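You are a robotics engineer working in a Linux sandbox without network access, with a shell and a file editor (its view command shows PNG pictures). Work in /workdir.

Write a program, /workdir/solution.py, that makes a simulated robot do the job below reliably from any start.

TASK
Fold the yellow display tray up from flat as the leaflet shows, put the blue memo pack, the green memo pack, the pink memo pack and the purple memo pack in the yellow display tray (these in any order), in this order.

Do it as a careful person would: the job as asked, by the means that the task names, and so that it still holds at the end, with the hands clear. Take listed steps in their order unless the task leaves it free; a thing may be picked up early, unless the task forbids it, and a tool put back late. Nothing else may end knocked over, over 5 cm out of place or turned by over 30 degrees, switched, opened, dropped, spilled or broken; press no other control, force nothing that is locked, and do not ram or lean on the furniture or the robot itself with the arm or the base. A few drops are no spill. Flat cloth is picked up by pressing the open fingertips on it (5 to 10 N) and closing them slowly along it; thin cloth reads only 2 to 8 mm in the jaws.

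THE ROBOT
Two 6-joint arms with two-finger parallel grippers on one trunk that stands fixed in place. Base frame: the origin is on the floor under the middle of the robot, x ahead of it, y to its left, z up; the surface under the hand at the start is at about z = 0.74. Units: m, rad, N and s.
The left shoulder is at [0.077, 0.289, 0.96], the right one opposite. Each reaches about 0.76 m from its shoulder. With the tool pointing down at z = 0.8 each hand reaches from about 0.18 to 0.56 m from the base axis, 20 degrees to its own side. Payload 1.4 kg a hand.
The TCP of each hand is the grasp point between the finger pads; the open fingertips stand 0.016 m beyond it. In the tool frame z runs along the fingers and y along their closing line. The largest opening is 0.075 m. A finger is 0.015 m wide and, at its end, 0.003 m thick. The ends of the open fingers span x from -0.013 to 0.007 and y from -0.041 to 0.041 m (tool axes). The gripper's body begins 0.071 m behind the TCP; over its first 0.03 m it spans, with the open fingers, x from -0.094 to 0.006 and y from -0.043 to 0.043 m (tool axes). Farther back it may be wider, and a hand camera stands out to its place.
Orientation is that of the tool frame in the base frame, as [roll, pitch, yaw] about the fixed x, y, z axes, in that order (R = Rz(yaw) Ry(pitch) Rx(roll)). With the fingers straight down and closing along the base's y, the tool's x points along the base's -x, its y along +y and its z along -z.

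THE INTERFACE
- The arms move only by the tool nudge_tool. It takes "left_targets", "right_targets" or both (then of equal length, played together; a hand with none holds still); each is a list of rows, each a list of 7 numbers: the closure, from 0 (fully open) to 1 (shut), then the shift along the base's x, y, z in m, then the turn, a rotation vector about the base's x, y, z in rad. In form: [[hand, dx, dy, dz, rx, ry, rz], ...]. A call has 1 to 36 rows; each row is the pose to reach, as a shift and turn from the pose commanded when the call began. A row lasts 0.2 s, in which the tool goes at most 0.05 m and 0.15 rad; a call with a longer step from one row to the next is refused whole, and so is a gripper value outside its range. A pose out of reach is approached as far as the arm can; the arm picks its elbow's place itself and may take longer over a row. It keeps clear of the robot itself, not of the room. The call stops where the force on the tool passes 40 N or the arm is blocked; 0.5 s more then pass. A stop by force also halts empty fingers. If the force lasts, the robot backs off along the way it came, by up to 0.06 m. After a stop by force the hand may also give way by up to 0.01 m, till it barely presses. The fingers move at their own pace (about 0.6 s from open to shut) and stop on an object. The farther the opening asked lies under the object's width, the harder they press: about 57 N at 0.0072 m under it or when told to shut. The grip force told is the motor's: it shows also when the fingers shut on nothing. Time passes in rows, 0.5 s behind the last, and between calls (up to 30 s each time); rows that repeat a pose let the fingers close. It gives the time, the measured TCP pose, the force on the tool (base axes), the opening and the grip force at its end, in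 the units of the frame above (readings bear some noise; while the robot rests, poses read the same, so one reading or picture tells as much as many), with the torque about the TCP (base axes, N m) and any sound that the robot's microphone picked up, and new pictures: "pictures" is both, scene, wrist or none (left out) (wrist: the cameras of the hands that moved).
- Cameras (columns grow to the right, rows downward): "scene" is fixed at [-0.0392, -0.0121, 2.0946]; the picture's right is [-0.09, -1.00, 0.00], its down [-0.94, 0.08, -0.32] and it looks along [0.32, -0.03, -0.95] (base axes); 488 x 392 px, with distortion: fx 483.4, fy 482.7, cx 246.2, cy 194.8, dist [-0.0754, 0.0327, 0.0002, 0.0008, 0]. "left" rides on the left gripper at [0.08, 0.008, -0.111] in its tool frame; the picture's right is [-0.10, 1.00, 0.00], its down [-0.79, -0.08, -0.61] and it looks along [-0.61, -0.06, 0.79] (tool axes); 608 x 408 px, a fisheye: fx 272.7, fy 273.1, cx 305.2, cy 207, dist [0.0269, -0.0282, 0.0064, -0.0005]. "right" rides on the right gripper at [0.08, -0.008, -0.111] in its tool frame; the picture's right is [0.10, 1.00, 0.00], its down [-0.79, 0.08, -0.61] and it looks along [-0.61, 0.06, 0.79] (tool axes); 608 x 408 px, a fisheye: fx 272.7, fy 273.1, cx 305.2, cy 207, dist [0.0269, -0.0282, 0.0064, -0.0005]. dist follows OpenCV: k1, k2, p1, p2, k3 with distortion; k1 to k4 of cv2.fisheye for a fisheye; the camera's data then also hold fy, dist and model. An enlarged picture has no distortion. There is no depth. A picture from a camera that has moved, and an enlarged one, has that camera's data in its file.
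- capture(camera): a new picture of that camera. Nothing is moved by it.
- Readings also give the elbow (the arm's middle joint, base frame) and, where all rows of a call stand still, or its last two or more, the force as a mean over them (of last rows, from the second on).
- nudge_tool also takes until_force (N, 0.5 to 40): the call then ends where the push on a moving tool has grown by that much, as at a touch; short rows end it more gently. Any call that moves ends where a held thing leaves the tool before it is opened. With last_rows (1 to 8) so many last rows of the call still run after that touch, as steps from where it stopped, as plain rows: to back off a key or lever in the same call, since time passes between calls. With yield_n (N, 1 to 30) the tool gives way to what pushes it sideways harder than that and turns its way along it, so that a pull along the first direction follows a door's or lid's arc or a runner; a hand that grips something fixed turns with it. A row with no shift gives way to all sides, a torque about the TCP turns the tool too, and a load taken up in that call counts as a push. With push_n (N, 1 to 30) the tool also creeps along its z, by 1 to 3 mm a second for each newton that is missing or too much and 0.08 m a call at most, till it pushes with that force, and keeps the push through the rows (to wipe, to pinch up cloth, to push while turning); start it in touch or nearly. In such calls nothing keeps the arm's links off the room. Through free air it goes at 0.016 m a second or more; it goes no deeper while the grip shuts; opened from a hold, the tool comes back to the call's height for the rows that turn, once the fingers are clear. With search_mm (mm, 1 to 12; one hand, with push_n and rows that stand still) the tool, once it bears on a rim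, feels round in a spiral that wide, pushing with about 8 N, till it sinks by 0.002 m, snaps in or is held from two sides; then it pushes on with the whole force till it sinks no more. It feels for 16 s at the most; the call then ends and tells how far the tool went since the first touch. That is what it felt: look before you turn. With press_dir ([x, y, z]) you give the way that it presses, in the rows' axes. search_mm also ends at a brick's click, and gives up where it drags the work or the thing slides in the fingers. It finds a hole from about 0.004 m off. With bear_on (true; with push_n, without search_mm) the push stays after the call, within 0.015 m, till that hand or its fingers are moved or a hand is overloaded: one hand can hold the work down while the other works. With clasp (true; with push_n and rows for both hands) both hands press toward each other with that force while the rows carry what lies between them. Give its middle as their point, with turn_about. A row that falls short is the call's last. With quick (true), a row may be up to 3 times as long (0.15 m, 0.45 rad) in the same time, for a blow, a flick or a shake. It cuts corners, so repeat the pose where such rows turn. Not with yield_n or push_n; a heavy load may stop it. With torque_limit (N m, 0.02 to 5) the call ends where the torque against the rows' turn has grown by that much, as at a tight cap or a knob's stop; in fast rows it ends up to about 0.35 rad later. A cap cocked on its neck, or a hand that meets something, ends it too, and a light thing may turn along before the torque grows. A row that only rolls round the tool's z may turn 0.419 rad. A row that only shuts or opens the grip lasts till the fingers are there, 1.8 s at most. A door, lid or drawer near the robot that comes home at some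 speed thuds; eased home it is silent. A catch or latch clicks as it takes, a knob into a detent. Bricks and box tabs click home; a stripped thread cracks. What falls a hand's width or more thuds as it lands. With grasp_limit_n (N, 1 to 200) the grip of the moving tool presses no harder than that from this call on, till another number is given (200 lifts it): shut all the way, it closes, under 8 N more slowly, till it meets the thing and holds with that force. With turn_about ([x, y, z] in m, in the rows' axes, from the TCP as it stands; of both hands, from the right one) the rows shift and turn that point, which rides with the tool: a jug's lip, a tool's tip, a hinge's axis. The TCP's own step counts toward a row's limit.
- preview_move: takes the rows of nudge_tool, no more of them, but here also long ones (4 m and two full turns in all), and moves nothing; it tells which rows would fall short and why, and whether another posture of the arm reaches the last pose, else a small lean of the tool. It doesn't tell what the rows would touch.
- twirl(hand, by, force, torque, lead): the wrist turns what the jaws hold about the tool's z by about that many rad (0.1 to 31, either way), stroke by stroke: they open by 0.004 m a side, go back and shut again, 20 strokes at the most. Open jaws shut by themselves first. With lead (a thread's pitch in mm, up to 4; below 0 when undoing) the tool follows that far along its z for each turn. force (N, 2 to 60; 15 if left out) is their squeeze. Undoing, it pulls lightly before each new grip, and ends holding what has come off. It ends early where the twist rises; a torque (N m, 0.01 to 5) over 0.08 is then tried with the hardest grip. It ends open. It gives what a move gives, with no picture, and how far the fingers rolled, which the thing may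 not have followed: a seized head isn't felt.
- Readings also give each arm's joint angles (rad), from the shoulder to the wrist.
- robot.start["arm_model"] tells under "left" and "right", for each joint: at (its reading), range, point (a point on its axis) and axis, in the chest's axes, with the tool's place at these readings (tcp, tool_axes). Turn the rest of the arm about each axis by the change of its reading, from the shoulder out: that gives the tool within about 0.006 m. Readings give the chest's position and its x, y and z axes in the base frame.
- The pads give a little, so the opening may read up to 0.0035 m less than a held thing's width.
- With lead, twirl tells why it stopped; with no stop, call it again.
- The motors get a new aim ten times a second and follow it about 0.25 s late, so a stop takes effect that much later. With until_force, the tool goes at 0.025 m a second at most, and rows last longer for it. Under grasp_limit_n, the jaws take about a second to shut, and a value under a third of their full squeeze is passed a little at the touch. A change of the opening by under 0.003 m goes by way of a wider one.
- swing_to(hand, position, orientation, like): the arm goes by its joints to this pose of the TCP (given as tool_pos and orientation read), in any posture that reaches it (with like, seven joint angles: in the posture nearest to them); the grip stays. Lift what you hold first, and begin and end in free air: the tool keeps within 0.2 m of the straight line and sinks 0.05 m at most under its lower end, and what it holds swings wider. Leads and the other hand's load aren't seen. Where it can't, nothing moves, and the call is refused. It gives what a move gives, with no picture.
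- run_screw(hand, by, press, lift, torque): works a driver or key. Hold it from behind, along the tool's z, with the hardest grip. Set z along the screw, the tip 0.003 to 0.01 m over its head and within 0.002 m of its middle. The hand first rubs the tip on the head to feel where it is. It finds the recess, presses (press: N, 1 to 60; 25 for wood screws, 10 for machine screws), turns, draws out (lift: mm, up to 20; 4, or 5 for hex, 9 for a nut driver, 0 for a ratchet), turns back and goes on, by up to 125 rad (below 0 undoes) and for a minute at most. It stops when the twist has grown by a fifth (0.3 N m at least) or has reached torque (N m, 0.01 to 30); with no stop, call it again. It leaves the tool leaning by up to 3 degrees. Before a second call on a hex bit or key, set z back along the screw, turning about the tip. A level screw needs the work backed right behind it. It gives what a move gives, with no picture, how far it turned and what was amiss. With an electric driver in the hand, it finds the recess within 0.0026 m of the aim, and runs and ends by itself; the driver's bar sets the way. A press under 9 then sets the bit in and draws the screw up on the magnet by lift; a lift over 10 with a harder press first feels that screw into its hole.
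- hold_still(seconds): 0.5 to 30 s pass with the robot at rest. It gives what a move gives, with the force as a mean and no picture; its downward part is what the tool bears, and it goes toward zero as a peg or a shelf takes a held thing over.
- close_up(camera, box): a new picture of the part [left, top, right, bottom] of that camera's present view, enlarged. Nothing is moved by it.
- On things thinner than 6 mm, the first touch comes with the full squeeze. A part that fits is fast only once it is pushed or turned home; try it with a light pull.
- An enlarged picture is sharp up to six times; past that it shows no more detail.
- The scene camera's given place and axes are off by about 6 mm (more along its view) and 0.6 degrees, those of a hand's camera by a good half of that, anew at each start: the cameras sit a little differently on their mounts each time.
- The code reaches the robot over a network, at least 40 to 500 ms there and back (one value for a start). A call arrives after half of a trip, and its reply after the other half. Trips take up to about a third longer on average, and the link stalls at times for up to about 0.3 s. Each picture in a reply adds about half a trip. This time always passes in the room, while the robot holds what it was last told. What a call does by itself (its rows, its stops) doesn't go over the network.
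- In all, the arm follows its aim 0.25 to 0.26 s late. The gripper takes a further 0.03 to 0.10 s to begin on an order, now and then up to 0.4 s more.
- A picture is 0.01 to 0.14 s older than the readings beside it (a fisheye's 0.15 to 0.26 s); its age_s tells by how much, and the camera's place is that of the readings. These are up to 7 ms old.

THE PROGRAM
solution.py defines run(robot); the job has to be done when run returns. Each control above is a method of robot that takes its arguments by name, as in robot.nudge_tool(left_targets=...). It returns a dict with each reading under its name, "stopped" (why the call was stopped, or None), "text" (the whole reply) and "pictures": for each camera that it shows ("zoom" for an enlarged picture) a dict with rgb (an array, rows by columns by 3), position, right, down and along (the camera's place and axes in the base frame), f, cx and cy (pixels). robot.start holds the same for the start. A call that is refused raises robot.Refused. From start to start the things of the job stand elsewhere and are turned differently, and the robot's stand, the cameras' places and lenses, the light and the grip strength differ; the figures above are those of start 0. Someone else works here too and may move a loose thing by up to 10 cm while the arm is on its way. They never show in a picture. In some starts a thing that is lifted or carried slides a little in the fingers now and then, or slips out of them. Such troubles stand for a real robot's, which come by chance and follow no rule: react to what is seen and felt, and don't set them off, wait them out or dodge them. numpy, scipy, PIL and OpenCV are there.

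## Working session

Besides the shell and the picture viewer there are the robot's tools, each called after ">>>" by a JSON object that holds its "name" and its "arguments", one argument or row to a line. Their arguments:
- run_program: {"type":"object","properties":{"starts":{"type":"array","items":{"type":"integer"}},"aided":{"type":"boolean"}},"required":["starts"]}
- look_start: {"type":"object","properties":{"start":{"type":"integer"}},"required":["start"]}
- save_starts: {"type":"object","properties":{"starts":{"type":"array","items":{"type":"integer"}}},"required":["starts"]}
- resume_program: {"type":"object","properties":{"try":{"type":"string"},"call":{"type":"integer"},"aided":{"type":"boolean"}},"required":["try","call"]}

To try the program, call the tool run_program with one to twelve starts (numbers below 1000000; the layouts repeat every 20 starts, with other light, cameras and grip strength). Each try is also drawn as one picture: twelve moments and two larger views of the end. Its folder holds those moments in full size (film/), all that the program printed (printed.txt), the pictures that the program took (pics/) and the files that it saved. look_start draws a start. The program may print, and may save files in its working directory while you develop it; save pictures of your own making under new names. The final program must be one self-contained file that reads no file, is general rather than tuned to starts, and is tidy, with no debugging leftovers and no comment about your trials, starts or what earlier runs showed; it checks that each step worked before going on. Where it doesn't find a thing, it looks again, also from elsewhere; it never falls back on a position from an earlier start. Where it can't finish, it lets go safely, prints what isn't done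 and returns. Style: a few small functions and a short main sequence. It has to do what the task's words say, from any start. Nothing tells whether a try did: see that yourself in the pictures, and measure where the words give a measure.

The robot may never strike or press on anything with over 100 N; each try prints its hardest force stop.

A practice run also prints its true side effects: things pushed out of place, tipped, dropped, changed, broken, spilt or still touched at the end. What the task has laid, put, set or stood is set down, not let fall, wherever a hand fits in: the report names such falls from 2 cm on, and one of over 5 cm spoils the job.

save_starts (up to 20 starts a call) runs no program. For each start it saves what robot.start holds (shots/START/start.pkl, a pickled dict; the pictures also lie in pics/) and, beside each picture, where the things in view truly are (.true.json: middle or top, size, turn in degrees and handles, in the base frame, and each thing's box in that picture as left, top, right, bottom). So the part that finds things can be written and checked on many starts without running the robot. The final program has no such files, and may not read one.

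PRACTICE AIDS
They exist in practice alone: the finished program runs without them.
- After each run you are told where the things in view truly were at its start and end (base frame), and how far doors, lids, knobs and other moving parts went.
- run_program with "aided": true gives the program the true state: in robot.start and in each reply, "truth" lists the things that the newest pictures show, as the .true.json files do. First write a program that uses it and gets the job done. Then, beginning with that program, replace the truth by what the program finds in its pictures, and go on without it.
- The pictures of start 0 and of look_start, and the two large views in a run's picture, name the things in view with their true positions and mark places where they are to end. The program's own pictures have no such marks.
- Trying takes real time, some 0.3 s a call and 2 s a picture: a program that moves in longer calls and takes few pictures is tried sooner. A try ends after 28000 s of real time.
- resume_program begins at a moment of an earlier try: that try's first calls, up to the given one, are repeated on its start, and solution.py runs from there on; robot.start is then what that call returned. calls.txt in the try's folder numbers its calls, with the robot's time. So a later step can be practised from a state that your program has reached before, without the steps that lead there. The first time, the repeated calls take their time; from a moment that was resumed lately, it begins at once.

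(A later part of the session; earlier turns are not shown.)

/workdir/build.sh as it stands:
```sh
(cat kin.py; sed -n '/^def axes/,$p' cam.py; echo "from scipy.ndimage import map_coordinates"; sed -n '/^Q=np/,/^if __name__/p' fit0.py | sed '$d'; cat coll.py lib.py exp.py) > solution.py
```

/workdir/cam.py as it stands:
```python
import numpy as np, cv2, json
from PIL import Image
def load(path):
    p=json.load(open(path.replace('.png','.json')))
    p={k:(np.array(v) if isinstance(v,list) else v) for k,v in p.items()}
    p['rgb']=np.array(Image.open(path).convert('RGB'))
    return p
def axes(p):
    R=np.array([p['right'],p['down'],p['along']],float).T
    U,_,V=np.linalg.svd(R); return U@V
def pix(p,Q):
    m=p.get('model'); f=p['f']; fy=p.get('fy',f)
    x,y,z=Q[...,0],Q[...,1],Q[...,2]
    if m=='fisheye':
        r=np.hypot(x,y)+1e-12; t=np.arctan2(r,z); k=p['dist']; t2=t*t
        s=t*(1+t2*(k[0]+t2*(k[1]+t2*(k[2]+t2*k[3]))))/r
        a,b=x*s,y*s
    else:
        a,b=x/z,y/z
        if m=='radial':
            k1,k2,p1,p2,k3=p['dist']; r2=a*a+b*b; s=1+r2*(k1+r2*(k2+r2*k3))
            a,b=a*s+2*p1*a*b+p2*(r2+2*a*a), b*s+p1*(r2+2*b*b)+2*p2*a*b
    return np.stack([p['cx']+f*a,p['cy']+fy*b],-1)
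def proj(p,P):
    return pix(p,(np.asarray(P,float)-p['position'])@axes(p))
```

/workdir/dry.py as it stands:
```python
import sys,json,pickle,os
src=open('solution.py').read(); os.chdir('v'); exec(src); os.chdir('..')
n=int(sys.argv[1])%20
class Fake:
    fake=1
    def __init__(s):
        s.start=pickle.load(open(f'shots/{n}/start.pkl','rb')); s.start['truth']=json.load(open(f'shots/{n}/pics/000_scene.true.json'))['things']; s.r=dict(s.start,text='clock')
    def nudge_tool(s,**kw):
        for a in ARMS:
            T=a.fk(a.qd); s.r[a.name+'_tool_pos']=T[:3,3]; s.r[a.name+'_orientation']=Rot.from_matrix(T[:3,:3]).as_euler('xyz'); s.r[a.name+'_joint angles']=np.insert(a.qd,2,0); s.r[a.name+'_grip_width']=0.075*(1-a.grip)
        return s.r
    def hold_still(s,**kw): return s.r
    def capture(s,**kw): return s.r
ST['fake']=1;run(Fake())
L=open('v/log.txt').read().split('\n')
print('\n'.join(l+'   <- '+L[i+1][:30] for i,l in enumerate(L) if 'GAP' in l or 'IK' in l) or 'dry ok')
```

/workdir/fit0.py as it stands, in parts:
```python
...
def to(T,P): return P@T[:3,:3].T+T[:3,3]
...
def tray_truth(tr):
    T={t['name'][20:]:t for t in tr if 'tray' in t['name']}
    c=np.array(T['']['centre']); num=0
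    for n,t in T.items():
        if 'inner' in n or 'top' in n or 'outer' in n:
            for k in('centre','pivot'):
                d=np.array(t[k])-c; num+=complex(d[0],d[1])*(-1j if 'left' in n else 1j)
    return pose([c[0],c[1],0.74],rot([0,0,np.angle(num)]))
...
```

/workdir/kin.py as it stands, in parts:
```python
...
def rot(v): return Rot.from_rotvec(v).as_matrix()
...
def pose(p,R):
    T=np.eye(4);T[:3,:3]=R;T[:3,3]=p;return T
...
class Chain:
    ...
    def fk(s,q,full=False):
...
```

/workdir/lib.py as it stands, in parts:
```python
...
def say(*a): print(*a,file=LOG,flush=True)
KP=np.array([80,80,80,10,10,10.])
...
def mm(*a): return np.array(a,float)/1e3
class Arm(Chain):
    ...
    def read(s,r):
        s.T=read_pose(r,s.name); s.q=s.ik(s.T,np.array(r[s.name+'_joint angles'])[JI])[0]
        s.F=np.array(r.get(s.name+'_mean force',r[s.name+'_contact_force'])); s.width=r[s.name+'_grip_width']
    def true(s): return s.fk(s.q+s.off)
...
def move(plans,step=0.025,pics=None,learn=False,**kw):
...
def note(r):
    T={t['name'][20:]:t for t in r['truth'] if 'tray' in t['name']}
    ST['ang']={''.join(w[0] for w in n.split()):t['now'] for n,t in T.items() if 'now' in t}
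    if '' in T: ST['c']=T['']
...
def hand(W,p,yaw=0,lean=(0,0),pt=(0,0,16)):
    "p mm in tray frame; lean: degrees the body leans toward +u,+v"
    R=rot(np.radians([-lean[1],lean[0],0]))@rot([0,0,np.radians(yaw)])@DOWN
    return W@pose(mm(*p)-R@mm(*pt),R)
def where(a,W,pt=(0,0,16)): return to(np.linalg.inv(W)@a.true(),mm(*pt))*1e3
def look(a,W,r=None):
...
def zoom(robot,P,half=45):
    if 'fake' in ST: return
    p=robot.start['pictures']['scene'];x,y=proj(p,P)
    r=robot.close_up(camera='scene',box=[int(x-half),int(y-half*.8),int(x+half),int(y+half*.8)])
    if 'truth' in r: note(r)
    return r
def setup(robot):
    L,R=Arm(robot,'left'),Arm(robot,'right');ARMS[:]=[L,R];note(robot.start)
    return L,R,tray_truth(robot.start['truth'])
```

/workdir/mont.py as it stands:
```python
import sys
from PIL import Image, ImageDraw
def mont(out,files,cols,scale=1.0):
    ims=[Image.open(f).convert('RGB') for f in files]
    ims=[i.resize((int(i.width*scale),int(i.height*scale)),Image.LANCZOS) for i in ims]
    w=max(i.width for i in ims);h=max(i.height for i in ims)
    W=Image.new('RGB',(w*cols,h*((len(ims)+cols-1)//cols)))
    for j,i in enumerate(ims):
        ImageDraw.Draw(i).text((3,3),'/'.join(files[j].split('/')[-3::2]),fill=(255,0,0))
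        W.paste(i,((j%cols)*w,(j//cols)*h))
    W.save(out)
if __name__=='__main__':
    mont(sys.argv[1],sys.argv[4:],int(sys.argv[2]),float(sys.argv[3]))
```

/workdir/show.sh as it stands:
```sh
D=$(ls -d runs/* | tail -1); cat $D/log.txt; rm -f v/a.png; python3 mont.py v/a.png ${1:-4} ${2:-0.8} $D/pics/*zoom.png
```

View /workdir/runs/014_start16/film.png

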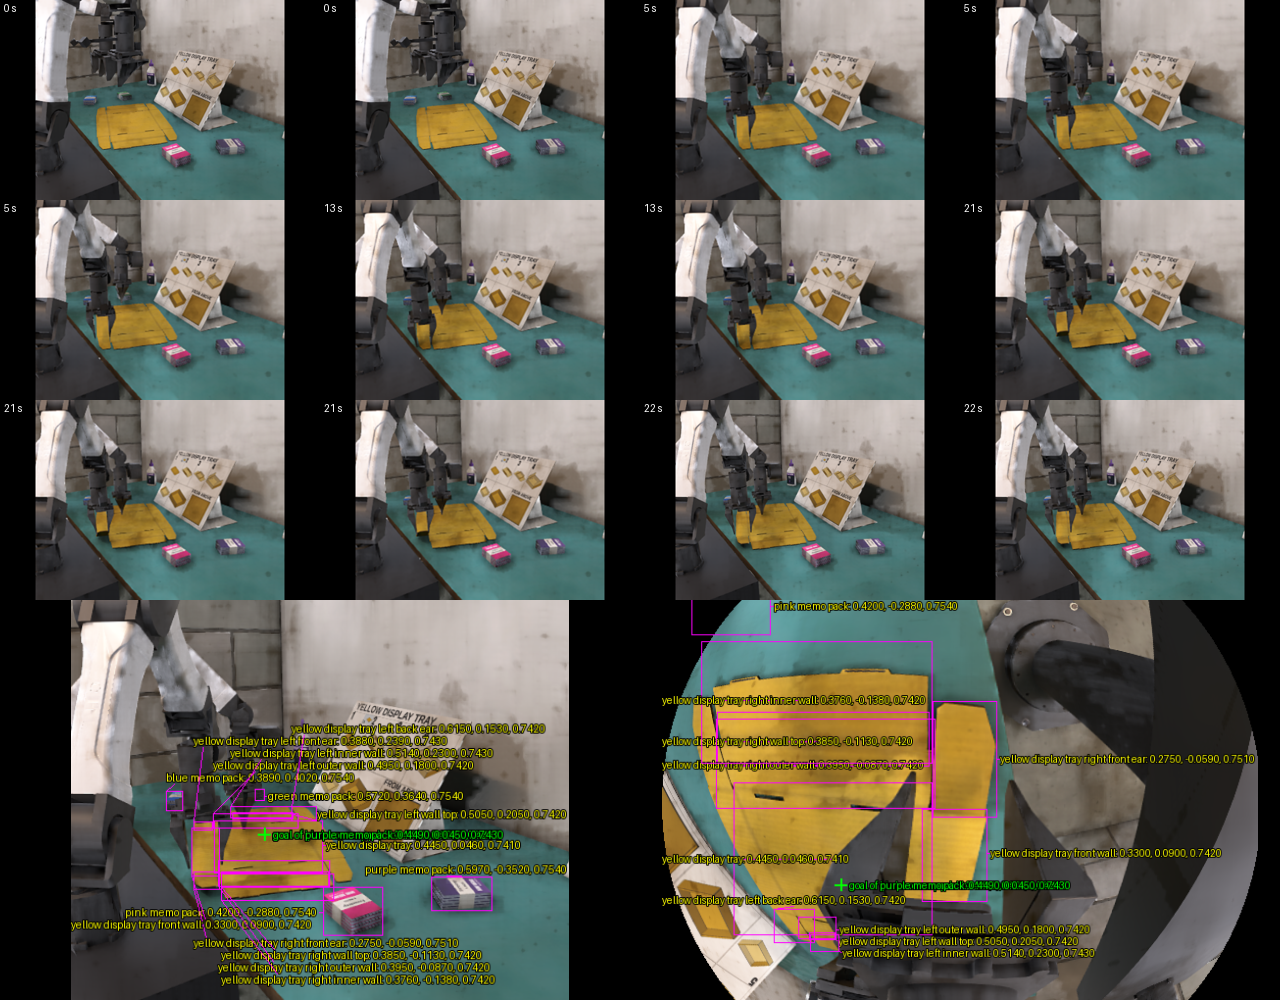

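>>> {"name": "run_program", "arguments": {
  "starts": [16],
  "aided": true
}}

```text
start 16: the program crashed; ended at 91 s after 36 calls; force stops 0; side effects: display is still touched; picture: runs/015_start16/film.png
truly, at the start (base frame, m): yellow display tray middle [0.447, 0.046, 0.741], turned -110.0 degrees; blue memo pack middle [0.389, 0.402, 0.754], turned 148.0 degrees; yellow display tray inside top [0.451, 0.045, 0.743], turned -110.0 degrees; green memo pack middle [0.572, 0.364, 0.754], turned 176.0 degrees; pink memo pack middle [0.42, -0.288, 0.754], turned 175.0 degrees; purple memo pack middle [0.597, -0.352, 0.754], turned 61.0 degrees; yellow display tray left front ear middle [0.387, 0.238, 0.741], turned to 0.0 degrees (shut 90.0, open 0.0); yellow display tray front wall middle [0.331, 0.088, 0.741], turned to 0.0 degrees (shut 90.0, open 0.0); yellow display tray right front ear middle [0.278, -0.063, 0.741], turned to 0.0 degrees (shut 90.0, open 0.0); yellow display tray right inner wall middle [0.38, -0.139, 0.741], turned to 0.0 degrees (shut 90.0, open 0.0); yellow display tray right wall top middle [0.389, -0.113, 0.741], turned to 0.0 degrees (shut 90.0, open 0.0); yellow display tray right outer wall middle [0.398, -0.088, 0.741], turned to 0.0 degrees (shut 90.0, open 0.0); yellow display tray left outer wall middle [0.495, 0.181, 0.741], turned to 0.0 degrees (shut 90.0, open 0.0); yellow display tray left wall top middle [0.505, 0.206, 0.741], turned to 0.0 degrees (shut 90.0, open 0.0); yellow display tray left inner wall middle [0.514, 0.232, 0.741], turned to 0.0 degrees (shut 90.0, open 0.0); yellow display tray right back ear middle [0.507, -0.145, 0.741], turned to 0.0 degrees (shut 90.0, open 0.0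)
truly, at the end (base frame, m): yellow display tray middle [0.444, 0.049, 0.741], turned -112.0 degrees; blue memo pack middle [0.389, 0.402, 0.754], turned 148.0 degrees; yellow display tray inside top [0.448, 0.048, 0.743], turned -112.0 degrees; green memo pack middle [0.572, 0.364, 0.754], turned 176.0 degrees; pink memo pack middle [0.42, -0.288, 0.754], turned 175.0 degrees; purple memo pack middle [0.597, -0.352, 0.754], turned 61.0 degrees; yellow display tray right front ear middle [0.281, -0.032, 0.781], turned to 61.7 degrees (shut 90.0, open 0.0); yellow display tray left outer wall middle [0.497, 0.182, 0.742], turned to 0.9 degrees (shut 90.0, open 0.0); yellow display tray left wall top middle [0.507, 0.207, 0.742], turned to -0.0 degrees (shut 90.0, open 0.0); yellow display tray front wall middle [0.33, 0.095, 0.741], turned to 0.0 degrees (shut 90.0, open 0.0); yellow display tray left inner wall middle [0.517, 0.232, 0.743], turned to -0.0 degrees (shut 90.0, open 0.0); yellow display tray left front ear middle [0.39, 0.243, 0.742], turned to 1.0 degrees (shut 90.0, open 0.0); yellow display tray right outer wall middle [0.392, -0.083, 0.742], turned to 0.0 degrees (shut 90.0, open 0.0); yellow display tray right wall top middle [0.381, -0.109, 0.742], turned to -0.1 degrees (shut 90.0, open 0.0); yellow display tray left back ear middle [0.616, 0.153, 0.742], turned to 1.0 degrees (shut 90.0, open 0.0); yellow display tray back wall middle [0.559, 0.004, 0.742], turned to 0.0 degrees (shut 90.0, open 0.0)
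truly, parts that move: yellow display tray left front ear turns from 90 (shut) to 0 (open) degrees: 0 at the start, 0 to 2.7 on the way, 1 at the end; yellow display tray front wall turns from 90 (shut) to 0 (open) degrees: 0 at the start, -0.1 to 4.1 on the way, 0 at the end; yellow display tray right front ear turns from 90 (shut) to 0 (open) degrees: 0 at the start, 0 to 124 on the way, 61.7 at the end; yellow display tray right inner wall turns from 90 (shut) to 0 (open) degrees: 0 at the start, 0 to 0.1 on the way, 0.1 at the end; yellow display tray right wall top turns from 90 (shut) to 0 (open) degrees: 0 at the start, -0.1 to 0 on the way, -0.1 at the end; yellow display tray right outer wall turns from 90 (shut) to 0 (open) degrees: 0 at the start, 0 to 0 on the way, 0 at the end; yellow display tray left outer wall turns from 90 (shut) to 0 (open) degrees: 0 at the start, 0 to 3 on the way, 0.9 at the end; yellow display tray left wall top turns from 90 (shut) to 0 (open) degrees: 0 at the start, 0 to 0 on the way, -0 at the end
Traceback (most recent call last):
  File "solution.py", line 246, in run
    r=move({R:[K(a1,z,0.3,u=-122)]*4},0.05,grasp_limit_n=200);rep('open',1)
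  File "solution.py", line 187, in move
    if r['stopped'] or 'out of reach' in r['text']: raise RuntimeError('short')
                                                    ^^^^^^^^^^^^^^^^^^^^^^^^^^^
RuntimeError: short
```

```bash
cd /workdir && sh show.sh 4 0.6
```

```text
  look right 190 0.08 sd 0.7 [-123.8 -183.3   35. ] -> [-125.8 -184.    32.4]
  look left 190 0.09 sd 0.8 [-30.7  75.5  60.4] -> [-33.1  76.   56.3]
  look right 176 0.08 sd 0.6 [-123.1 -185.3   11.3] -> [-123.1 -185.6   10.6]
down [-123.4 -183.7    0.4] [ 2.4  0.3 13.4] [-33.2  77.1  -2.3] [ 1.3 -1.  16.9] [ 20.2  44.8  94.   39.4  67.8 -89.1] 0.045 0.0
 tray [0.447, 0.046, 0.741] -110.0 0 {}
shut [-124.8 -183.9   -0.2] [ 0.1  1.1 13.4] [-33.5  76.9  -2.4] [ 1.1 -1.2 17.9] [ 20.2  44.7  94.2  39.3  67.7 -89.1] 0.0373 19.4
 tray [0.445, 0.046, 0.741] -111.0 0 {}
22.5 [-123.3 -182.3   19.8] [ 0.5 -0.1 -5.8] [-33.6  76.9  -2.2] [ 0.5 -0.7 19.1] [ 20.2  44.7  94.2  39.3  67.7 -89.1] 0.0371 20.0
 tray [0.445, 0.046, 0.742] -111.0 0 {'fw': 2, 'rfe': 15}
45 [-122.5 -176.9   41.3] [-1.7 -3.9 -3.5] [-33.6  77.3  -0.9] [ 0.2 -0.4 19.5] [ 20.2  44.6  94.1  39.6  67.7 -89.3] 0.0371 19.2
 tray [0.445, 0.047, 0.747] -111.0 3 {'fw': 4, 'lbe': 3, 'lfe': 3, 'low': 3, 'rfe': 23}
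open [-121.7 -162.3   48.3] [ 0.8 -0.2 -2.5] [-33.8  77.3  -2.1] [ 1.  -1.2 16.8] [ 20.2  44.6  94.4  39.2  67.7 -89.2] 0.0522 0.1
 tray [0.445, 0.047, 0.741] -111.0 0 {'fw': 1, 'lbe': 1, 'lfe': 1, 'low': 1, 'rfe': 6}
wait [-121.7 -162.3   48.3] [ 0.8 -0.2 -2.5] [-33.8  77.3  -2.1] [ 1.  -1.2 16.8] [ 20.2  44.6  94.4  39.2  67.7 -89.2] 0.0522 0.0
 tray [0.445, 0.047, 0.741] -111.0 0 {'fw': 1, 'lbe': 1, 'lfe': 1, 'low': 1, 'rfe': 6}
back [-123.2 -184.7    3. ] [-0.5  0.8  4. ] [-33.8  77.3  -2.1] [ 0.8 -0.8 17. ] [ 20.2  44.6  94.4  39.2  67.7 -89.2] 0.0522 0.0
 tray [0.445, 0.047, 0.741] -111.0 0 {'fw': 1, 'lbe': 1, 'lfe': 1, 'low': 1, 'rfe': 6}
shut [-121.1 -184.9    3.2] [-3.7 -3.1  1.8] [-33.9  77.7  -2.2] [-1.  -0.4 16.8] [ 20.1  44.6  94.4  39.2  67.7 -89.3] 0.0378 11.8
 tray [0.446, 0.047, 0.741] -110.0 0 {'fw': 1, 'lbe': 1, 'lfe': 1, 'low': 1, 'rfe': 7}
40.75 [-123.4 -175.9   31.5] [ 1.1 -1.7 -5.5] [-34.2  77.7  -1.9] [-1.6  0.1 18. ] [ 20.1  44.6  94.3  39.4  67.7 -89.3] 0.0378 12.1
 tray [0.445, 0.047, 0.743] -111.0 1 {'fw': 4, 'lbe': 1, 'lfe': 1, 'low': 1, 'rfe': 30}
75 [-125.8 -151.8   56.7] [-3.6 -6.3 -1.9] [-34.4  79.   -1.6] [-1.1  0.6 17.9] [ 20.   44.6  94.2  39.7  67.9 -89.4] 0.0378 11.8
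 tray [0.444, 0.049, 0.745] -112.0 2 {'fw': 4, 'lbe': 2, 'lfe': 2, 'low': 2, 'rfe': 53}
open [-122.2 -133.9   59.3] [ 0.6 -0.5 -2.3] [-34.9  79.3  -2.2] [-0.9 -0.2 16.5] [ 20.   44.6  94.3  39.5  67.9 -89.4] 0.0526 0.0
 tray [0.443, 0.049, 0.741] -112.0 0 {'fw': 1, 'lbe': 1, 'lfe': 1, 'low': 1, 'rfe': 22}
wait [-122.2 -133.9   59.3] [ 0.6 -0.5 -2.3] [-34.9  79.3  -2.2] [-0.9 -0.2 16.5] [ 20.   44.6  94.3  39.5  67.9 -89.4] 0.0526 0.0
 tray [0.443, 0.049, 0.741] -112.0 0 {'fw': 1, 'lbe': 1, 'lfe': 1, 'low': 1, 'rfe': 22}
back [-123.1 -180.2   19.2] [-0.4  0.9  1.8] [-34.8  79.4  -2.2] [-1.1 -0.3 16.9] [ 20.   44.6  94.3  39.5  67.9 -89.4] 0.0526 0.1
 tray [0.443, 0.049, 0.741] -112.0 0 {'fw': 1, 'lbe': 1, 'lfe': 1, 'low': 1, 'rfe': 22}
shut [-126.7 -180.1   21.1] [-3.8 -2.5  0.9] [-34.6  79.4  -2.2] [-1.  -0.1 16.7] [ 19.9  44.7  94.2  39.6  67.9 -89.4] 0.0374 11.7
 tray [0.444, 0.049, 0.741] -111.0 0 {'fw': 1, 'lbe': 1, 'lfe': 1, 'low': 1, 'rfe': 24}
63.65 [-125.2 -153.4   52.3] [-3.3 -4.9 -2.2] [-34.6  79.4  -2.1] [-0.9 -0.  18.7] [ 19.9  44.7  94.2  39.6  67.9 -89.4] 0.0374 12.9
 tray [0.444, 0.049, 0.742] -111.0 0 {'fw': 1, 'lbe': 1, 'lfe': 1, 'low': 1, 'rfe': 60}
105 [-125.2 -116.1   60.9] [-3.6 -6.7  0.1] [-34.6  79.5  -2.2] [-0.4  0.1 15.4] [ 19.9  44.7  94.2  39.6  67.9 -89.4] 0.0374 12.6
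 tray [0.444, 0.049, 0.741] -111.0 0 {'lbe': 1, 'lfe': 1, 'low': 1, 'rfe': 93}
open [-122.3  -97.2   60.9] [-2.5 -4.4  0.6] [-34.6  79.4  -2.2] [-0.7 -0.5 16.5] [ 19.9  44.7  94.2  39.6  67.9 -89.4] 0.0525 0.0
 tray [0.444, 0.049, 0.741] -111.0 0 {'lbe': 1, 'lfe': 1, 'low': 1, 'rfe': 45}
wait [-122.3  -97.2   60.9] [-2.5 -4.4  0.6] [-34.6  79.4  -2.2] [-0.7 -0.5 16.5] [ 19.9  44.7  94.2  39.6  67.9 -89.4] 0.0525 0.1
 tray [0.444, 0.049, 0.741] -111.0 0 {'lbe': 1, 'lfe': 1, 'low': 1, 'rfe': 45}
back [-121.5 -164.7   40.2] [ 2.2  3.9 -1.4] [-34.6  79.4  -2.2] [-0.9  0.1 16.9] [ 19.9  44.7  94.2  39.6  67.9 -89.5] 0.0525 0.0
 tray [0.444, 0.049, 0.741] -111.0 0 {'lbe': 1, 'lfe': 1, 'low': 1, 'rfe': 45}
shut [-125.  -164.8   40. ] [ 1.9  3.2 -0.4] [-34.6  79.4  -2.2] [-0.8 -0.3 16.9] [ 19.9  44.7  94.2  39.6  67.9 -89.5] 0.0376 12.9
 tray [0.444, 0.049, 0.741] -111.0 0 {'fw': 2, 'lbe': 1, 'lfe': 1, 'low': 1, 'rfe': 44}
89.95 [-124.9 -133.3   58.6] [-3.3 -6.9 -1.5] [-34.7  79.6  -2.2] [-0.2  0.2 15.5] [ 19.9  44.7  94.2  39.6  67.9 -89.5] 0.0376 13.5
 tray [0.444, 0.049, 0.742] -112.0 0 {'fw': 1, 'lbe': 1, 'lfe': 1, 'low': 1, 'rfe': 76}
  GAP 8 37 28 row 9 of 10
135 [-126.5  -82.3   50.7] [-3.3 -5.9  3.4] [-34.6  79.6  -2.2] [-0.6  0.1 16.6] [ 19.9  44.7  94.2  39.6  67.9 -89.5] 0.0378 13.9
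 tray [0.444, 0.049, 0.741] -112.0 0 {'lbe': 1, 'lfe': 1, 'low': 1, 'rfe': 124}
  GAP -2 16 9 row 0 of 4
  !! 91.3 None ['right hand out of reach, approached as far as the arm can: row 1 (row 1: the arm would meet the other arm; short by 0.004 m and 0.017 rad)']
```

```bash
cd /workdir
cat >> lib.py <<'E'
def track(a,keys,pt=(0,0,16),F=(0,0,0),gain=0.7,fmax=25,each=None,step=0.006,**kw):
    F=np.array(F,float)
    for k in keys:
        G,g=k[:2]; p=mm(*(k[2] if len(k)>2 else pt))
        r=move({a:[(G,g,F)]},step,**kw)
        J=a.fk(a.q+a.off,True)[1][:3]; e=to(G,p)-to(a.true(),p)
        F=F+gain*np.linalg.solve(J/KP@J.T+np.eye(3)/2000,e); F*=min(1,fmax/(np.linalg.norm(F)+1e-9))
        if each: each(e,F)
    return F
E
cat > exp.py <<'E'
def run(robot):
    L,R,W=setup(robot)
    def E(a,z=0,g=None,f=0): 
        H=W@pose(mm(-99,0,1.5),rot([0,np.radians(a),0]))@pose(mm(99,0,-1.5),np.eye(3))
        return (hand(H,(-123,-183,z),90,(0,0)),g,(0,0,-f))
    def rep(t,pic=0,pt=(0,0,16)):
        say(t,where(R,W,pt),R.F@W[:3,:3],L.F@W[:3,:3],R.width,ST['c']['centre'],ST['c']['yaw'],{k:round(v) for k,v in ST['ang'].items() if abs(v)>1.5})
        if pic: zoom(robot,P,55)
    P=to(W,mm(-110,-70,35)); g=1-45/75
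    H=lambda z,f=0:(hand(W,(0,50,z),-90,(0,25)),1,(0,0,-f))
    move({L:[H(60)],R:[E(0,35,g)]},learn=True)
    look(R,W);look(L,W)
    move({R:[E(0,12)],L:[H(12)]},0.01,learn=True)
    move({L:[H(3),H(3,22)]},0.005)
    look(R,W)
    r=move({R:[E(0,1),E(0,0,f=8)]},0.005);rep('down')
    R.grip=1
    r=move({R:[E(0,0,1,8)]*6},0.002,grasp_limit_n=30);rep('shut')
    for a in(5,10,20,30,40,45):
        r=move({R:[E(a,0,1)]},0.008);rep(a,a==45)
    R.grip=0.35
    r=move({R:[E(45,0,0.35)]*4+[E(40,15)]},0.01,grasp_limit_n=200);rep('open',1)
    W=tray_truth(robot.capture(camera='scene')['truth'])
    a0=ST['ang']['fw']; w=40; pt=(0,w/2,16)
    def K(u,z,lean): return (hand(W,(u,-60,z),90,(lean,-15),pt),1-w/75)
    move({R:[E(20,50),K(-155,50,-25),K(-155,25,-25)]},0.015,learn=True);look(R,W)
    move({R:[K(-155,2,-25)]},0.008);rep('low',1,pt)
    each=lambda e,F:rep(F@W[:3,:3],0,pt)
    arc=lambda a,r:(-99-r*np.cos(np.radians(a)),1.5+r*np.sin(np.radians(a)))
    F=track(R,[K(-145,2,-25),K(-140,3,-25)]+[K(*arc(a,38),-25) for a in(10,20,30,45,60)],pt,each=each);rep('',1)
    F=track(R,[K(*arc(a,38),-25+(a-60)/6) for a in(75,90,105,120)],pt,F,each=each);rep('',1)
    F=track(R,[K(*arc(a,38),-25+(a-60)/6) for a in(135,150,160,170,175,175)],pt,F,each=each);rep('',1)
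    move({R:[K(*arc(a,r),-10) for a,r in((150,40),(120,45),(100,60))]},0.008);rep('off',1)
    robot.hold_still(seconds=20);rep('wait',1)
E
sh build.sh; python3 dry.py 16
```

```text
  GAP 8 19 9 row 1 of 2   <- [ 0.  0. -0.] [-61.6 -60.    8
  GAP 5 16 6 row 0 of 1   <- [ 0.  0. -0.] [-61.1 -60.    4
  GAP 5 16 6 row 0 of 1   <- [ 0.  0. -0.] [-61.1 -60.    4
```

```bash
cd /workdir && sed -i 's/(0,50,z),-90/(5,56,z),-90/' exp.py; sh build.sh; python3 dry.py 16
```

```text
dry ok
```

>>> {"name": "run_program", "arguments": {
  "starts": [16],
  "aided": true
}}

```text
start 16: the program ran to its end; ended at 81 s after 46 calls; force stops 0; side effects: display is still touched; picture: runs/016_start16/film.png
truly, at the start (base frame, m): yellow display tray middle [0.447, 0.046, 0.741], turned -110.0 degrees; blue memo pack middle [0.389, 0.402, 0.754], turned 148.0 degrees; yellow display tray inside top [0.451, 0.045, 0.743], turned -110.0 degrees; green memo pack middle [0.572, 0.364, 0.754], turned 176.0 degrees; pink memo pack middle [0.42, -0.288, 0.754], turned 175.0 degrees; purple memo pack middle [0.597, -0.352, 0.754], turned 61.0 degrees; yellow display tray left front ear middle [0.387, 0.238, 0.741], turned to 0.0 degrees (shut 90.0, open 0.0); yellow display tray front wall middle [0.331, 0.088, 0.741], turned to 0.0 degrees (shut 90.0, open 0.0); yellow display tray right front ear middle [0.278, -0.063, 0.741], turned to 0.0 degrees (shut 90.0, open 0.0); yellow display tray right inner wall middle [0.38, -0.139, 0.741], turned to 0.0 degrees (shut 90.0, open 0.0); yellow display tray right wall top middle [0.389, -0.113, 0.741], turned to 0.0 degrees (shut 90.0, open 0.0); yellow display tray right outer wall middle [0.398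, -0.088, 0.741], turned to 0.0 degrees (shut 90.0, open 0.0); yellow display tray left outer wall middle [0.495, 0.181, 0.741], turned to 0.0 degrees (shut 90.0, open 0.0); yellow display tray left wall top middle [0.505, 0.206, 0.741], turned to 0.0 degrees (shut 90.0, open 0.0); yellow display tray left inner wall middle [0.514, 0.232, 0.741], turned to 0.0 degrees (shut 90.0, open 0.0); yellow display tray right back ear middle [0.507, -0.145, 0.741], turned to 0.0 degrees (shut 90.0, open 0.0)
truly, at the end (base frame, m): yellow display tray middle [0.454, 0.04, 0.741], turned -106.0 degrees; blue memo pack middle [0.389, 0.402, 0.754], turned 148.0 degrees; yellow display tray inside top [0.458, 0.039, 0.743], turned -106.0 degrees; green memo pack middle [0.572, 0.364, 0.754], turned 176.0 degrees; pink memo pack middle [0.42, -0.288, 0.754], turned 175.0 degrees; purple memo pack middle [0.597, -0.352, 0.754], turned 61.0 degrees; yellow display tray left outer wall middle [0.494, 0.177, 0.742], turned to 0.1 degrees (shut 90.0, open 0.0); yellow display tray front wall middle [0.357, 0.069, 0.766], turned to 86.5 degrees (shut 90.0, open 0.0); yellow display tray left wall top middle [0.501, 0.203, 0.742], turned to -0.0 degrees (shut 90.0, open 0.0); yellow display tray right front ear middle [0.298, -0.078, 0.763], turned to -20.1 degrees (shut 90.0, open 0.0); yellow display tray left inner wall middle [0.509, 0.229, 0.742], turned to -0.0 degrees (shut 90.0, open 0.0); yellow display tray back wall middle [0.572, 0.006, 0.742], turned to 0.1 degrees (shut 90.0, open 0.0); yellow display tray right outer wall middle [0.414, -0.096, 0.742], turned to 0.0 degrees (shut 90.0, open 0.0); yellow display tray left front ear middle [0.387, 0.224, 0.763], turned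 to -20.1 degrees (shut 90.0, open 0.0); yellow display tray left back ear middle [0.615, 0.16, 0.742], turned to 0.1 degrees (shut 90.0, open 0.0); yellow display tray right wall top middle [0.406, -0.123, 0.742], turned to -0.2 degrees (shut 90.0, open 0.0)
truly, parts that move: yellow display tray left front ear turns from 90 (shut) to 0 (open) degrees: 0 at the start, -43.4 to 0.1 on the way, -20.1 at the end; yellow display tray front wall turns from 90 (shut) to 0 (open) degrees: 0 at the start, 0 to 150.4 on the way, 86.5 at the end; yellow display tray right front ear turns from 90 (shut) to 0 (open) degrees: 0 at the start, -43.4 to 0.7 on the way, -20.1 at the end; yellow display tray right inner wall turns from 90 (shut) to 0 (open) degrees: 0 at the start, 0 to 0.2 on the way, 0.2 at the end; yellow display tray right wall top turns from 90 (shut) to 0 (open) degrees: 0 at the start, -0.2 to 0 on the way, -0.2 at the end; yellow display tray right outer wall turns from 90 (shut) to 0 (open) degrees: 0 at the start, 0 to 0.2 on the way, 0 at the end; yellow display tray left outer wall turns from 90 (shut) to 0 (open) degrees: 0 at the start, 0 to 0.2 on the way, 0.1 at the end; yellow display tray left wall top turns from 90 (shut) to 0 (open) degrees: 0 at the start, 0 to 0 on the way, -0 at the end
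```

```bash
cd /workdir && sh show.sh 4 0.6
```

```text
  look right 191 0.11 sd 0.7 [-123.6 -182.9   35.1] -> [-125.5 -183.6   32.6]
  look left 193 0.09 sd 0.8 [ 3.9 56.3 60.8] -> [ 1.5 56.  56. ]
  look right 173 0.09 sd 0.6 [-123.  -185.    11.1] -> [-123.  -185.1   10.2]
down [-124.4 -183.1   -0.1] [ 0.7 -1.  12.1] [ 0.4  0.8 24.2] 0.045 [0.447, 0.046, 0.741] -110.0 {}
shut [-124.6 -183.2   -0.1] [-1.4 -3.2  8.5] [-0.4  0.4 24.5] 0.0371 [0.445, 0.047, 0.741] -111.0 {}
5 [-124.4 -184.5    1.7] [-3.1 -3.   0.6] [-0.7  0.4 24.9] 0.0371 [0.445, 0.047, 0.741] -111.0 {'fw': 4}
10 [-124.6 -184.4    3.9] [-3.2 -3.5  0.4] [-0.7  0.4 24.8] 0.0371 [0.445, 0.047, 0.741] -111.0 {'fw': 9}
20 [-124.3 -184.2    8.6] [-4.8 -3.3  1.2] [-1.2  0.6 25. ] 0.0371 [0.445, 0.047, 0.741] -111.0 {'fw': 19}
30 [-123.2 -183.3   12.8] [-4.9 -3.4  1.6] [-0.8  0.2 25. ] 0.0371 [0.445, 0.047, 0.741] -111.0 {'fw': 29}
40 [-120.8 -182.6   17. ] [-4.9 -2.9  2.4] [-0.6  0.2 25. ] 0.0371 [0.445, 0.047, 0.741] -111.0 {'fw': 39}
45 [-119.3 -182.4   19.1] [-5.3 -2.9  2.2] [-0.7  0.3 24.9] 0.0371 [0.445, 0.047, 0.741] -111.0 {'fw': 44}
open [-108.7 -181.7   28.1] [ 3.5  3.5 -1.6] [-0.7  0.2 25. ] 0.0491 [0.445, 0.047, 0.741] -110.0 {'fw': 17}
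  look right 171 0.16 sd 1.2 [-139.4  -60.7   35.7] -> [-150.5  -62.3   32.3]
low [-155.8  -59.4    3. ] [-0.9  0.3  2.1] [-0.9  0.2 24.8] 0.0395 [0.445, 0.047, 0.741] -110.0 {'fw': 17}
[ 0.4 -0.  -0.2] [-147.3  -59.     2.2] [-1.1  0.1  2.2] [-0.5  0.5 24.4] 0.0395 [0.445, 0.047, 0.741] -110.0 {'fw': 17}
[ 1.3  0.  -0.5] [-145.8  -58.6    3.1] [-3.3  4.6 -1.3] [-0.6  0.3 24.3] 0.0398 [0.445, 0.047, 0.741] -110.0 {'fw': 17}
[ 2.4 -0.2  0. ] [-145.5  -58.4    4.1] [-2.8  1.  -3.3] [-0.5  0.6 24.7] 0.0397 [0.446, 0.047, 0.741] -110.0 {'fw': 19}
[ 3.3 -0.6  0.8] [-142.2  -58.4   10.3] [-4.   1.4 -3.8] [-0.7  0.4 24.5] 0.0398 [0.446, 0.047, 0.741] -110.0 {'fw': 26}
[ 3.9 -0.9  1.7] [-138.5  -58.6   15.9] [-4.2  2.  -4.8] [-0.5  0.  25. ] 0.04 [0.446, 0.047, 0.741] -110.0 {'fw': 34}
[ 4.2 -0.9  2.9] [-129.9  -64.5   21.5] [-4.1  2.8 -6.6] [ 0.  -0.7 24.5] 0.04 [0.449, 0.044, 0.741] -109.0 {'fw': 41}
[ 4.4 -0.4  4.2] [-122.   -69.6   26.1] [-4.2  0.8 -7.5] [ 0.3 -1.  24.1] 0.0402 [0.452, 0.041, 0.741] -107.0 {'fw': 46}
 [-103.7  -70.2   34.3] [-4.2  0.8 -7.5] [ 0.3 -1.  24.1] 0.0402 [0.452, 0.041, 0.741] -107.0 {'fw': 46}
[4.6 0.3 4.6] [-110.8  -69.    33.7] [-4.9 -0.5 -7. ] [ 0.4 -0.6 23.9] 0.04 [0.452, 0.04, 0.741] -107.0 {'fw': 63}
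[5.  1.  4.5] [-102.1  -67.8   37. ] [-6.  -1.2 -6.5] [-0.1 -0.6 23.9] 0.0402 [0.453, 0.04, 0.741] -107.0 {'fw': 75}
[5.5 1.7 3.8] [-92.  -66.9  37.8] [-7.5 -7.1 -2.8] [ 0.3 -0.4 23.5] 0.0402 [0.453, 0.04, 0.741] -107.0 {'fw': 90}
[6.2 2.6 2.4] [-83.1 -65.8  37.2] [-8.5 -8.  -1. ] [ 0.6 -0.1 23.6] 0.0402 [0.453, 0.04, 0.741] -106.0 {'fw': 103}
 [-63.8 -66.3  42.3] [-8.5 -8.  -1. ] [ 0.6 -0.1 23.6] 0.0402 [0.453, 0.04, 0.741] -106.0 {'fw': 103}
[6.2 3.2 0.7] [-68.7 -60.3  35.6] [-8.1 -7.1  1. ] [-0.  -0.5 23.8] 0.04 [0.453, 0.04, 0.741] -106.0 {'fw': 123}
[ 6.1  3.7 -1.4] [-61.1 -58.8  29.6] [-8.4 -9.   4.1] [ 0.1 -0.2 22.9] 0.04 [0.453, 0.04, 0.741] -106.0 {'fw': 136, 'rfe': -3, 'lfe': -3}
[ 6.3  4.5 -4.3] [-59.3 -58.5  26.7] [-8.7 -9.6  7.9] [ 0.6 -0.  23.5] 0.0398 [0.454, 0.04, 0.741] -106.0 {'fw': 140, 'rfe': -11, 'lfe': -11}
  GAP 2 19 6 row 1 of 2
[ 6.5  5.4 -7.9] [-57.2 -58.1  23.2] [ -8.7 -10.7  12.4] [-0.1 -0.2 23.3] 0.0398 [0.454, 0.04, 0.741] -106.0 {'fw': 146, 'rfe': -24, 'lfe': -24}
  GAP -7 19 6 row 1 of 2
[  6.6   6.2 -11.4] [-55.3 -57.2  19.9] [ -9.4 -13.   17. ] [ 0.3 -0.3 22.3] 0.0398 [0.454, 0.04, 0.741] -106.0 {'fw': 150, 'rfe': -41, 'lfe': -41}
  GAP -8 19 6 row 0 of 2
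[  6.8   7.  -14.9] [-56.4 -57.4  19.7] [ -7.  -11.4  21.1] [ 0.6  0.1 23. ] 0.0398 [0.454, 0.04, 0.741] -106.0 {'fw': 150, 'rfe': -43, 'lfe': -43}
 [-36.5 -57.7  22. ] [ -7.  -11.4  21.1] [ 0.6  0.1 23. ] 0.0398 [0.454, 0.04, 0.741] -106.0 {'fw': 150, 'rfe': -43, 'lfe': -43}
  GAP -2 19 6 row 0 of 11
off [-68.9 -61.3  62.9] [ 0.6  0.1 -2.5] [-0.1 -0.2 24.6] 0.0395 [0.454, 0.04, 0.741] -106.0 {'fw': 87, 'rfe': -20, 'lfe': -20}
wait [-68.9 -61.3  62.9] [ 0.6  0.1 -2.5] [-0.1 -0.2 24.6] 0.0395 [0.454, 0.04, 0.741] -106.0 {'fw': 87, 'rfe': -20, 'lfe': -20}
```

View /workdir/v/a.png

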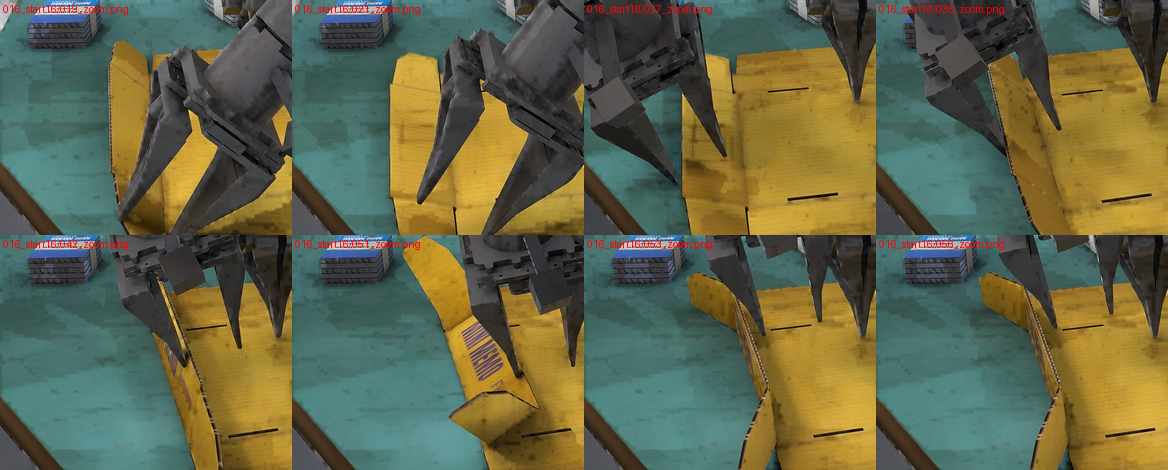

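```bash
cd /workdir && cp exp.py exp_wall.py
cat > exp.py <<'E'
def run(robot):
    L,R,W=setup(robot)
    w=40; pt=(0,-w/2,16)
    def rep(t,pic=0):
        say(t,where(R,W,pt),R.F@W[:3,:3],where(L,W),L.F@W[:3,:3],ST['c']['centre'],ST['c']['yaw'],{k:round(v) for k,v in ST['ang'].items() if abs(v)>0.5})
        if pic: robot.capture(camera='left')
    H=lambda z,f=0:(hand(W,(0,20,z),-90,(0,25)),1,(0,0,-f))
    def K(v,z,lean,F=(0,0,0)): return (hand(W,(0,v,z),0,(0,lean),pt),1-w/75,W[:3,:3]@F)
    move({L:[H(60)],R:[K(-180,60,0)]},learn=True)
    look(R,W);look(L,W)
    move({L:[H(12),H(3),H(3,22)]},0.01)
    for lean,f in((-6,7),(-20,7),(-6,12),(-20,12),(-35,8)):
        move({R:[K(-228,40,lean),K(-228,12,lean)]},0.01,learn=True)
        look(R,W)
        move({R:[K(-226,0,lean),K(-226,0,lean,(0,0,-4))]},0.005);rep(('down',lean,f))
        move({R:[K(-219.6,0,lean,(0,f+3,-4)),K(-219.6,0,lean,(0,f,-2))]},0.003);rep('edge')
        for a in(3,7,12,20,30,40):
            c,s=np.cos(np.radians(a)),np.sin(np.radians(a))
            move({R:[K(-118-101.6*c,101.6*s,lean,(0,f*c+s,-f*s+c))]},0.005);rep(a)
            if ST['ang']['row']<a/5: break
        move({R:[K(-118-115*c,115*s+10,lean)]},0.01);rep('off')
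        W=tray_truth(robot.capture(camera='scene')['truth'])
        if ST['ang']['row']>4: break
E
sh build.sh; sed -i "s/^ST\['fake'\]=1;run(Fake())/ST['fake']=1;run(Fake())/" dry.py; python3 dry.py 16
```

```text
dry ok
```

>>> {"name": "run_program", "arguments": {
  "starts": [16],
  "aided": true
}}

```text
start 16: the program crashed; ended at 32 s after 19 calls; force stops 1, the hardest at 40 N; side effects: display is still touched; picture: runs/017_start16/film.png
truly, at the start (base frame, m): yellow display tray middle [0.447, 0.046, 0.741], turned -110.0 degrees; blue memo pack middle [0.389, 0.402, 0.754], turned 148.0 degrees; yellow display tray inside top [0.451, 0.045, 0.743], turned -110.0 degrees; green memo pack middle [0.572, 0.364, 0.754], turned 176.0 degrees; pink memo pack middle [0.42, -0.288, 0.754], turned 175.0 degrees; purple memo pack middle [0.597, -0.352, 0.754], turned 61.0 degrees; yellow display tray left front ear middle [0.387, 0.238, 0.741], turned to 0.0 degrees (shut 90.0, open 0.0); yellow display tray front wall middle [0.331, 0.088, 0.741], turned to 0.0 degrees (shut 90.0, open 0.0); yellow display tray right front ear middle [0.278, -0.063, 0.741], turned to 0.0 degrees (shut 90.0, open 0.0); yellow display tray right inner wall middle [0.38, -0.139, 0.741], turned to 0.0 degrees (shut 90.0, open 0.0); yellow display tray right wall top middle [0.389, -0.113, 0.741], turned to 0.0 degrees (shut 90.0, open 0.0); yellow display tray right outer wall middle [0.398, -0.088, 0.741], turned to 0.0 degrees (shut 90.0, open 0.0); yellow display tray left outer wall middle [0.495, 0.181, 0.741], turned to 0.0 degrees (shut 90.0, open 0.0); yellow display tray left wall top middle [0.505, 0.206, 0.741], turned to 0.0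 degrees (shut 90.0, open 0.0); yellow display tray left inner wall middle [0.514, 0.232, 0.741], turned to 0.0 degrees (shut 90.0, open 0.0); yellow display tray right back ear middle [0.507, -0.145, 0.741], turned to 0.0 degrees (shut 90.0, open 0.0)
truly, at the end (base frame, m): yellow display tray middle [0.445, 0.051, 0.741], turned -109.0 degrees; blue memo pack middle [0.389, 0.402, 0.754], turned 148.0 degrees; yellow display tray inside top [0.448, 0.049, 0.743], turned -109.0 degrees; green memo pack middle [0.572, 0.364, 0.754], turned 176.0 degrees; pink memo pack middle [0.42, -0.288, 0.754], turned 175.0 degrees; purple memo pack middle [0.597, -0.352, 0.754], turned 61.0 degrees; yellow display tray right inner wall middle [0.38, -0.135, 0.742], turned to 0.0 degrees (shut 90.0, open 0.0); yellow display tray right wall top middle [0.389, -0.11, 0.742], turned to 0.1 degrees (shut 90.0, open 0.0); yellow display tray right outer wall middle [0.398, -0.084, 0.742], turned to 0.2 degrees (shut 90.0, open 0.0); yellow display tray left outer wall middle [0.491, 0.185, 0.742], turned to 0.1 degrees (shut 90.0, open 0.0); yellow display tray back wall middle [0.561, 0.01, 0.742], turned to 0.1 degrees (shut 90.0, open 0.0); yellow display tray right back ear middle [0.507, -0.14, 0.742], turned to 0.0 degrees (shut 90.0, open 0.0); yellow display tray front wall middle [0.328, 0.091, 0.742], turned to 0.0 degrees (shut 90.0, open 0.0); yellow display tray right front ear middle [0.277, -0.061, 0.742], turned to 0.0 degrees (shut 90.0, open 0.0); yellow display tray left wall top middle [0.5, 0.211, 0.742], turned to -0.0 degrees (shut 90.0, open 0.0); yellow display tray left inner wall middle [0.509, 0.236, 0.742], turned to -0.0 degrees (shut 90.0, open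 0.0)
truly, parts that move: yellow display tray left front ear turns from 90 (shut) to 0 (open) degrees: 0 at the start, 0 to 0 on the way, 0 at the end; yellow display tray front wall turns from 90 (shut) to 0 (open) degrees: 0 at the start, 0 to 0 on the way, 0 at the end; yellow display tray right front ear turns from 90 (shut) to 0 (open) degrees: 0 at the start, 0 to 0 on the way, 0 at the end; yellow display tray right inner wall turns from 90 (shut) to 0 (open) degrees: 0 at the start, 0 to 6.4 on the way, 0 at the end; yellow display tray right wall top turns from 90 (shut) to 0 (open) degrees: 0 at the start, 0 to 7.3 on the way, 0.1 at the end; yellow display tray right outer wall turns from 90 (shut) to 0 (open) degrees: 0 at the start, 0 to 10.2 on the way, 0.2 at the end; yellow display tray left outer wall turns from 90 (shut) to 0 (open) degrees: 0 at the start, 0 to 0.1 on the way, 0.1 at the end; yellow display tray left wall top turns from 90 (shut) to 0 (open) degrees: 0 at the start, 0 to 0 on the way, -0 at the end
Traceback (most recent call last):
  File "solution.py", line 248, in run
    move({R:[K(-219.6,0,lean,(0,f+3,-4)),K(-219.6,0,lean,(0,f,-2))]},0.003);rep('edge')
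    ~~~~^^^^^^^^^^^^^^^^^^^^^^^^^^^^^^^^^^^^^^^^^^^^^^^^^^^^^^^^^^^^^^^^^^^
  File "solution.py", line 187, in move
    if r['stopped'] or 'out of reach' in r['text']: raise RuntimeError('short')
                                                    ^^^^^^^^^^^^^^^^^^^^^^^^^^^
RuntimeError: short
```

```bash
cd /workdir && cat $(ls -d runs/* | tail -1)/log.txt
```

```text
  look right 147 0.09 sd 0.9 [  -0.3 -161.9   57.4] -> [  -5.7 -160.5   58. ]
  look left 176 0.08 sd 1.0 [-1.4 18.4 60.6] -> [-3.7 22.2 55.6]
  look right 118 0.12 sd 1.5 [  -2.9 -209.6   13.6] -> [  -0.2 -210.    13.8]
('down', -6, 7) [   0.1 -226.     0.6] [-1.8 -2.9  5.7] [-6.6 20.8 -5.2] [ 1.9 -0.  25.1] [0.447, 0.046, 0.741] -110.0 {}
edge [   0.  -214.9    1.3] [-2.7 -9.9  2.8] [-6.6 20.8 -5.2] [ 1.9  0.3 25.2] [0.447, 0.046, 0.741] -110.0 {}
3 [   1.2 -215.3    3.8] [-0.5 -5.9 -3.4] [-6.6 20.8 -5.2] [ 1.8  0.2 25.1] [0.447, 0.047, 0.741] -110.0 {'row': 1}
7 [   1.  -214.7   10.6] [ 0.2 -6.4 -3.4] [-6.6 20.8 -5.2] [ 2.   0.2 24.9] [0.447, 0.047, 0.741] -110.0 {'riw': 1, 'rwt': 2, 'row': 4}
12 [   1.  -213.7   18.4] [-0.4 -6.5 -3.2] [-6.6 20.8 -5.2] [ 2.   0.2 24.7] [0.447, 0.047, 0.741] -110.0 {'riw': 3, 'rwt': 4, 'row': 6}
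20 [   1.1 -210.7   30.3] [ 0.2 -6.5 -2.5] [-6.6 20.7 -5.2] [ 1.9  0.  24.7] [0.447, 0.047, 0.741] -110.0 {'riw': 6, 'rwt': 7, 'row': 10}
30 [  12.8 -176.4   52.7] [-0.3 -1.2 -2.4] [-6.7 20.5 -5.2] [ 1.5  0.1 25.5] [0.447, 0.047, 0.741] -110.0 {}
off [   0.5 -216.9   67.2] [ 3.4  3.7 -1.2] [-6.7 20.5 -5.2] [ 1.4  0.7 25.2] [0.447, 0.047, 0.741] -110.0 {}
  look right 196 0.11 sd 0.7 [  -2.6 -210.8   17.9] -> [  -2.3 -210.7   18. ]
('down', -20, 7) [  -1.8 -228.     0.5] [-2.6 -3.1  7. ] [-6.3 19.4 -5.2] [ 1.4 -0.1 24.1] [0.447, 0.047, 0.741] -110.0 {}
  !! 32.5 stopped in row 6 (left hand): the force on the tool passed its limit at 40 N (the readings are from after the stop); the commanded pose is now the measured one ['stops so far: 1, the hardest at 40 N', 'stopped in row 6 (left hand): the force on the tool passed its limit at 40 N (the readings are from after the stop); the commanded pose is now the measured one']
```

```bash
cd /workdir
cat > exp.py <<'E'
def run(robot):
    L,R,W=setup(robot)
    move({R:[hand(W,(0,-250,120))]})
    for lean,g,f in((25,1,22),(25,0.5,22),(0,0.5,22),(25,1,10)):
        H=lambda z,f=0:(hand(W,(0,20,z),-90,(0,lean)),g,(0,0,-f))
        move({L:[H(40)]},learn=True);look(L,W)
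        move({L:[H(12)]},learn=True);look(L,W)
        move({L:[H(3),H(3,f)]},0.01); say('press',lean,g,f);look(L,W)
        for i in range(8):
            r=robot.nudge_tool(right_targets=[[0,0,0,0.01*(j%2==0),0,0,0] for j in range(36)])
            L.read(r);R.read(r);note(r);say(r['clock'],where(L,W),L.F,ST['c']['centre'],ST['c']['yaw'],r['stopped'])
            if r['stopped']:
                say(r['text']); L.cmd=L.T; R.cmd=R.T; L.force=np.zeros(3); move({L:[H(3),H(3,f)]},0.01)
        move({L:[H(3),H(40)]})
        W=tray_truth(robot.capture(camera='scene')['truth'])
E
sh build.sh
```

```text
(no output)
```

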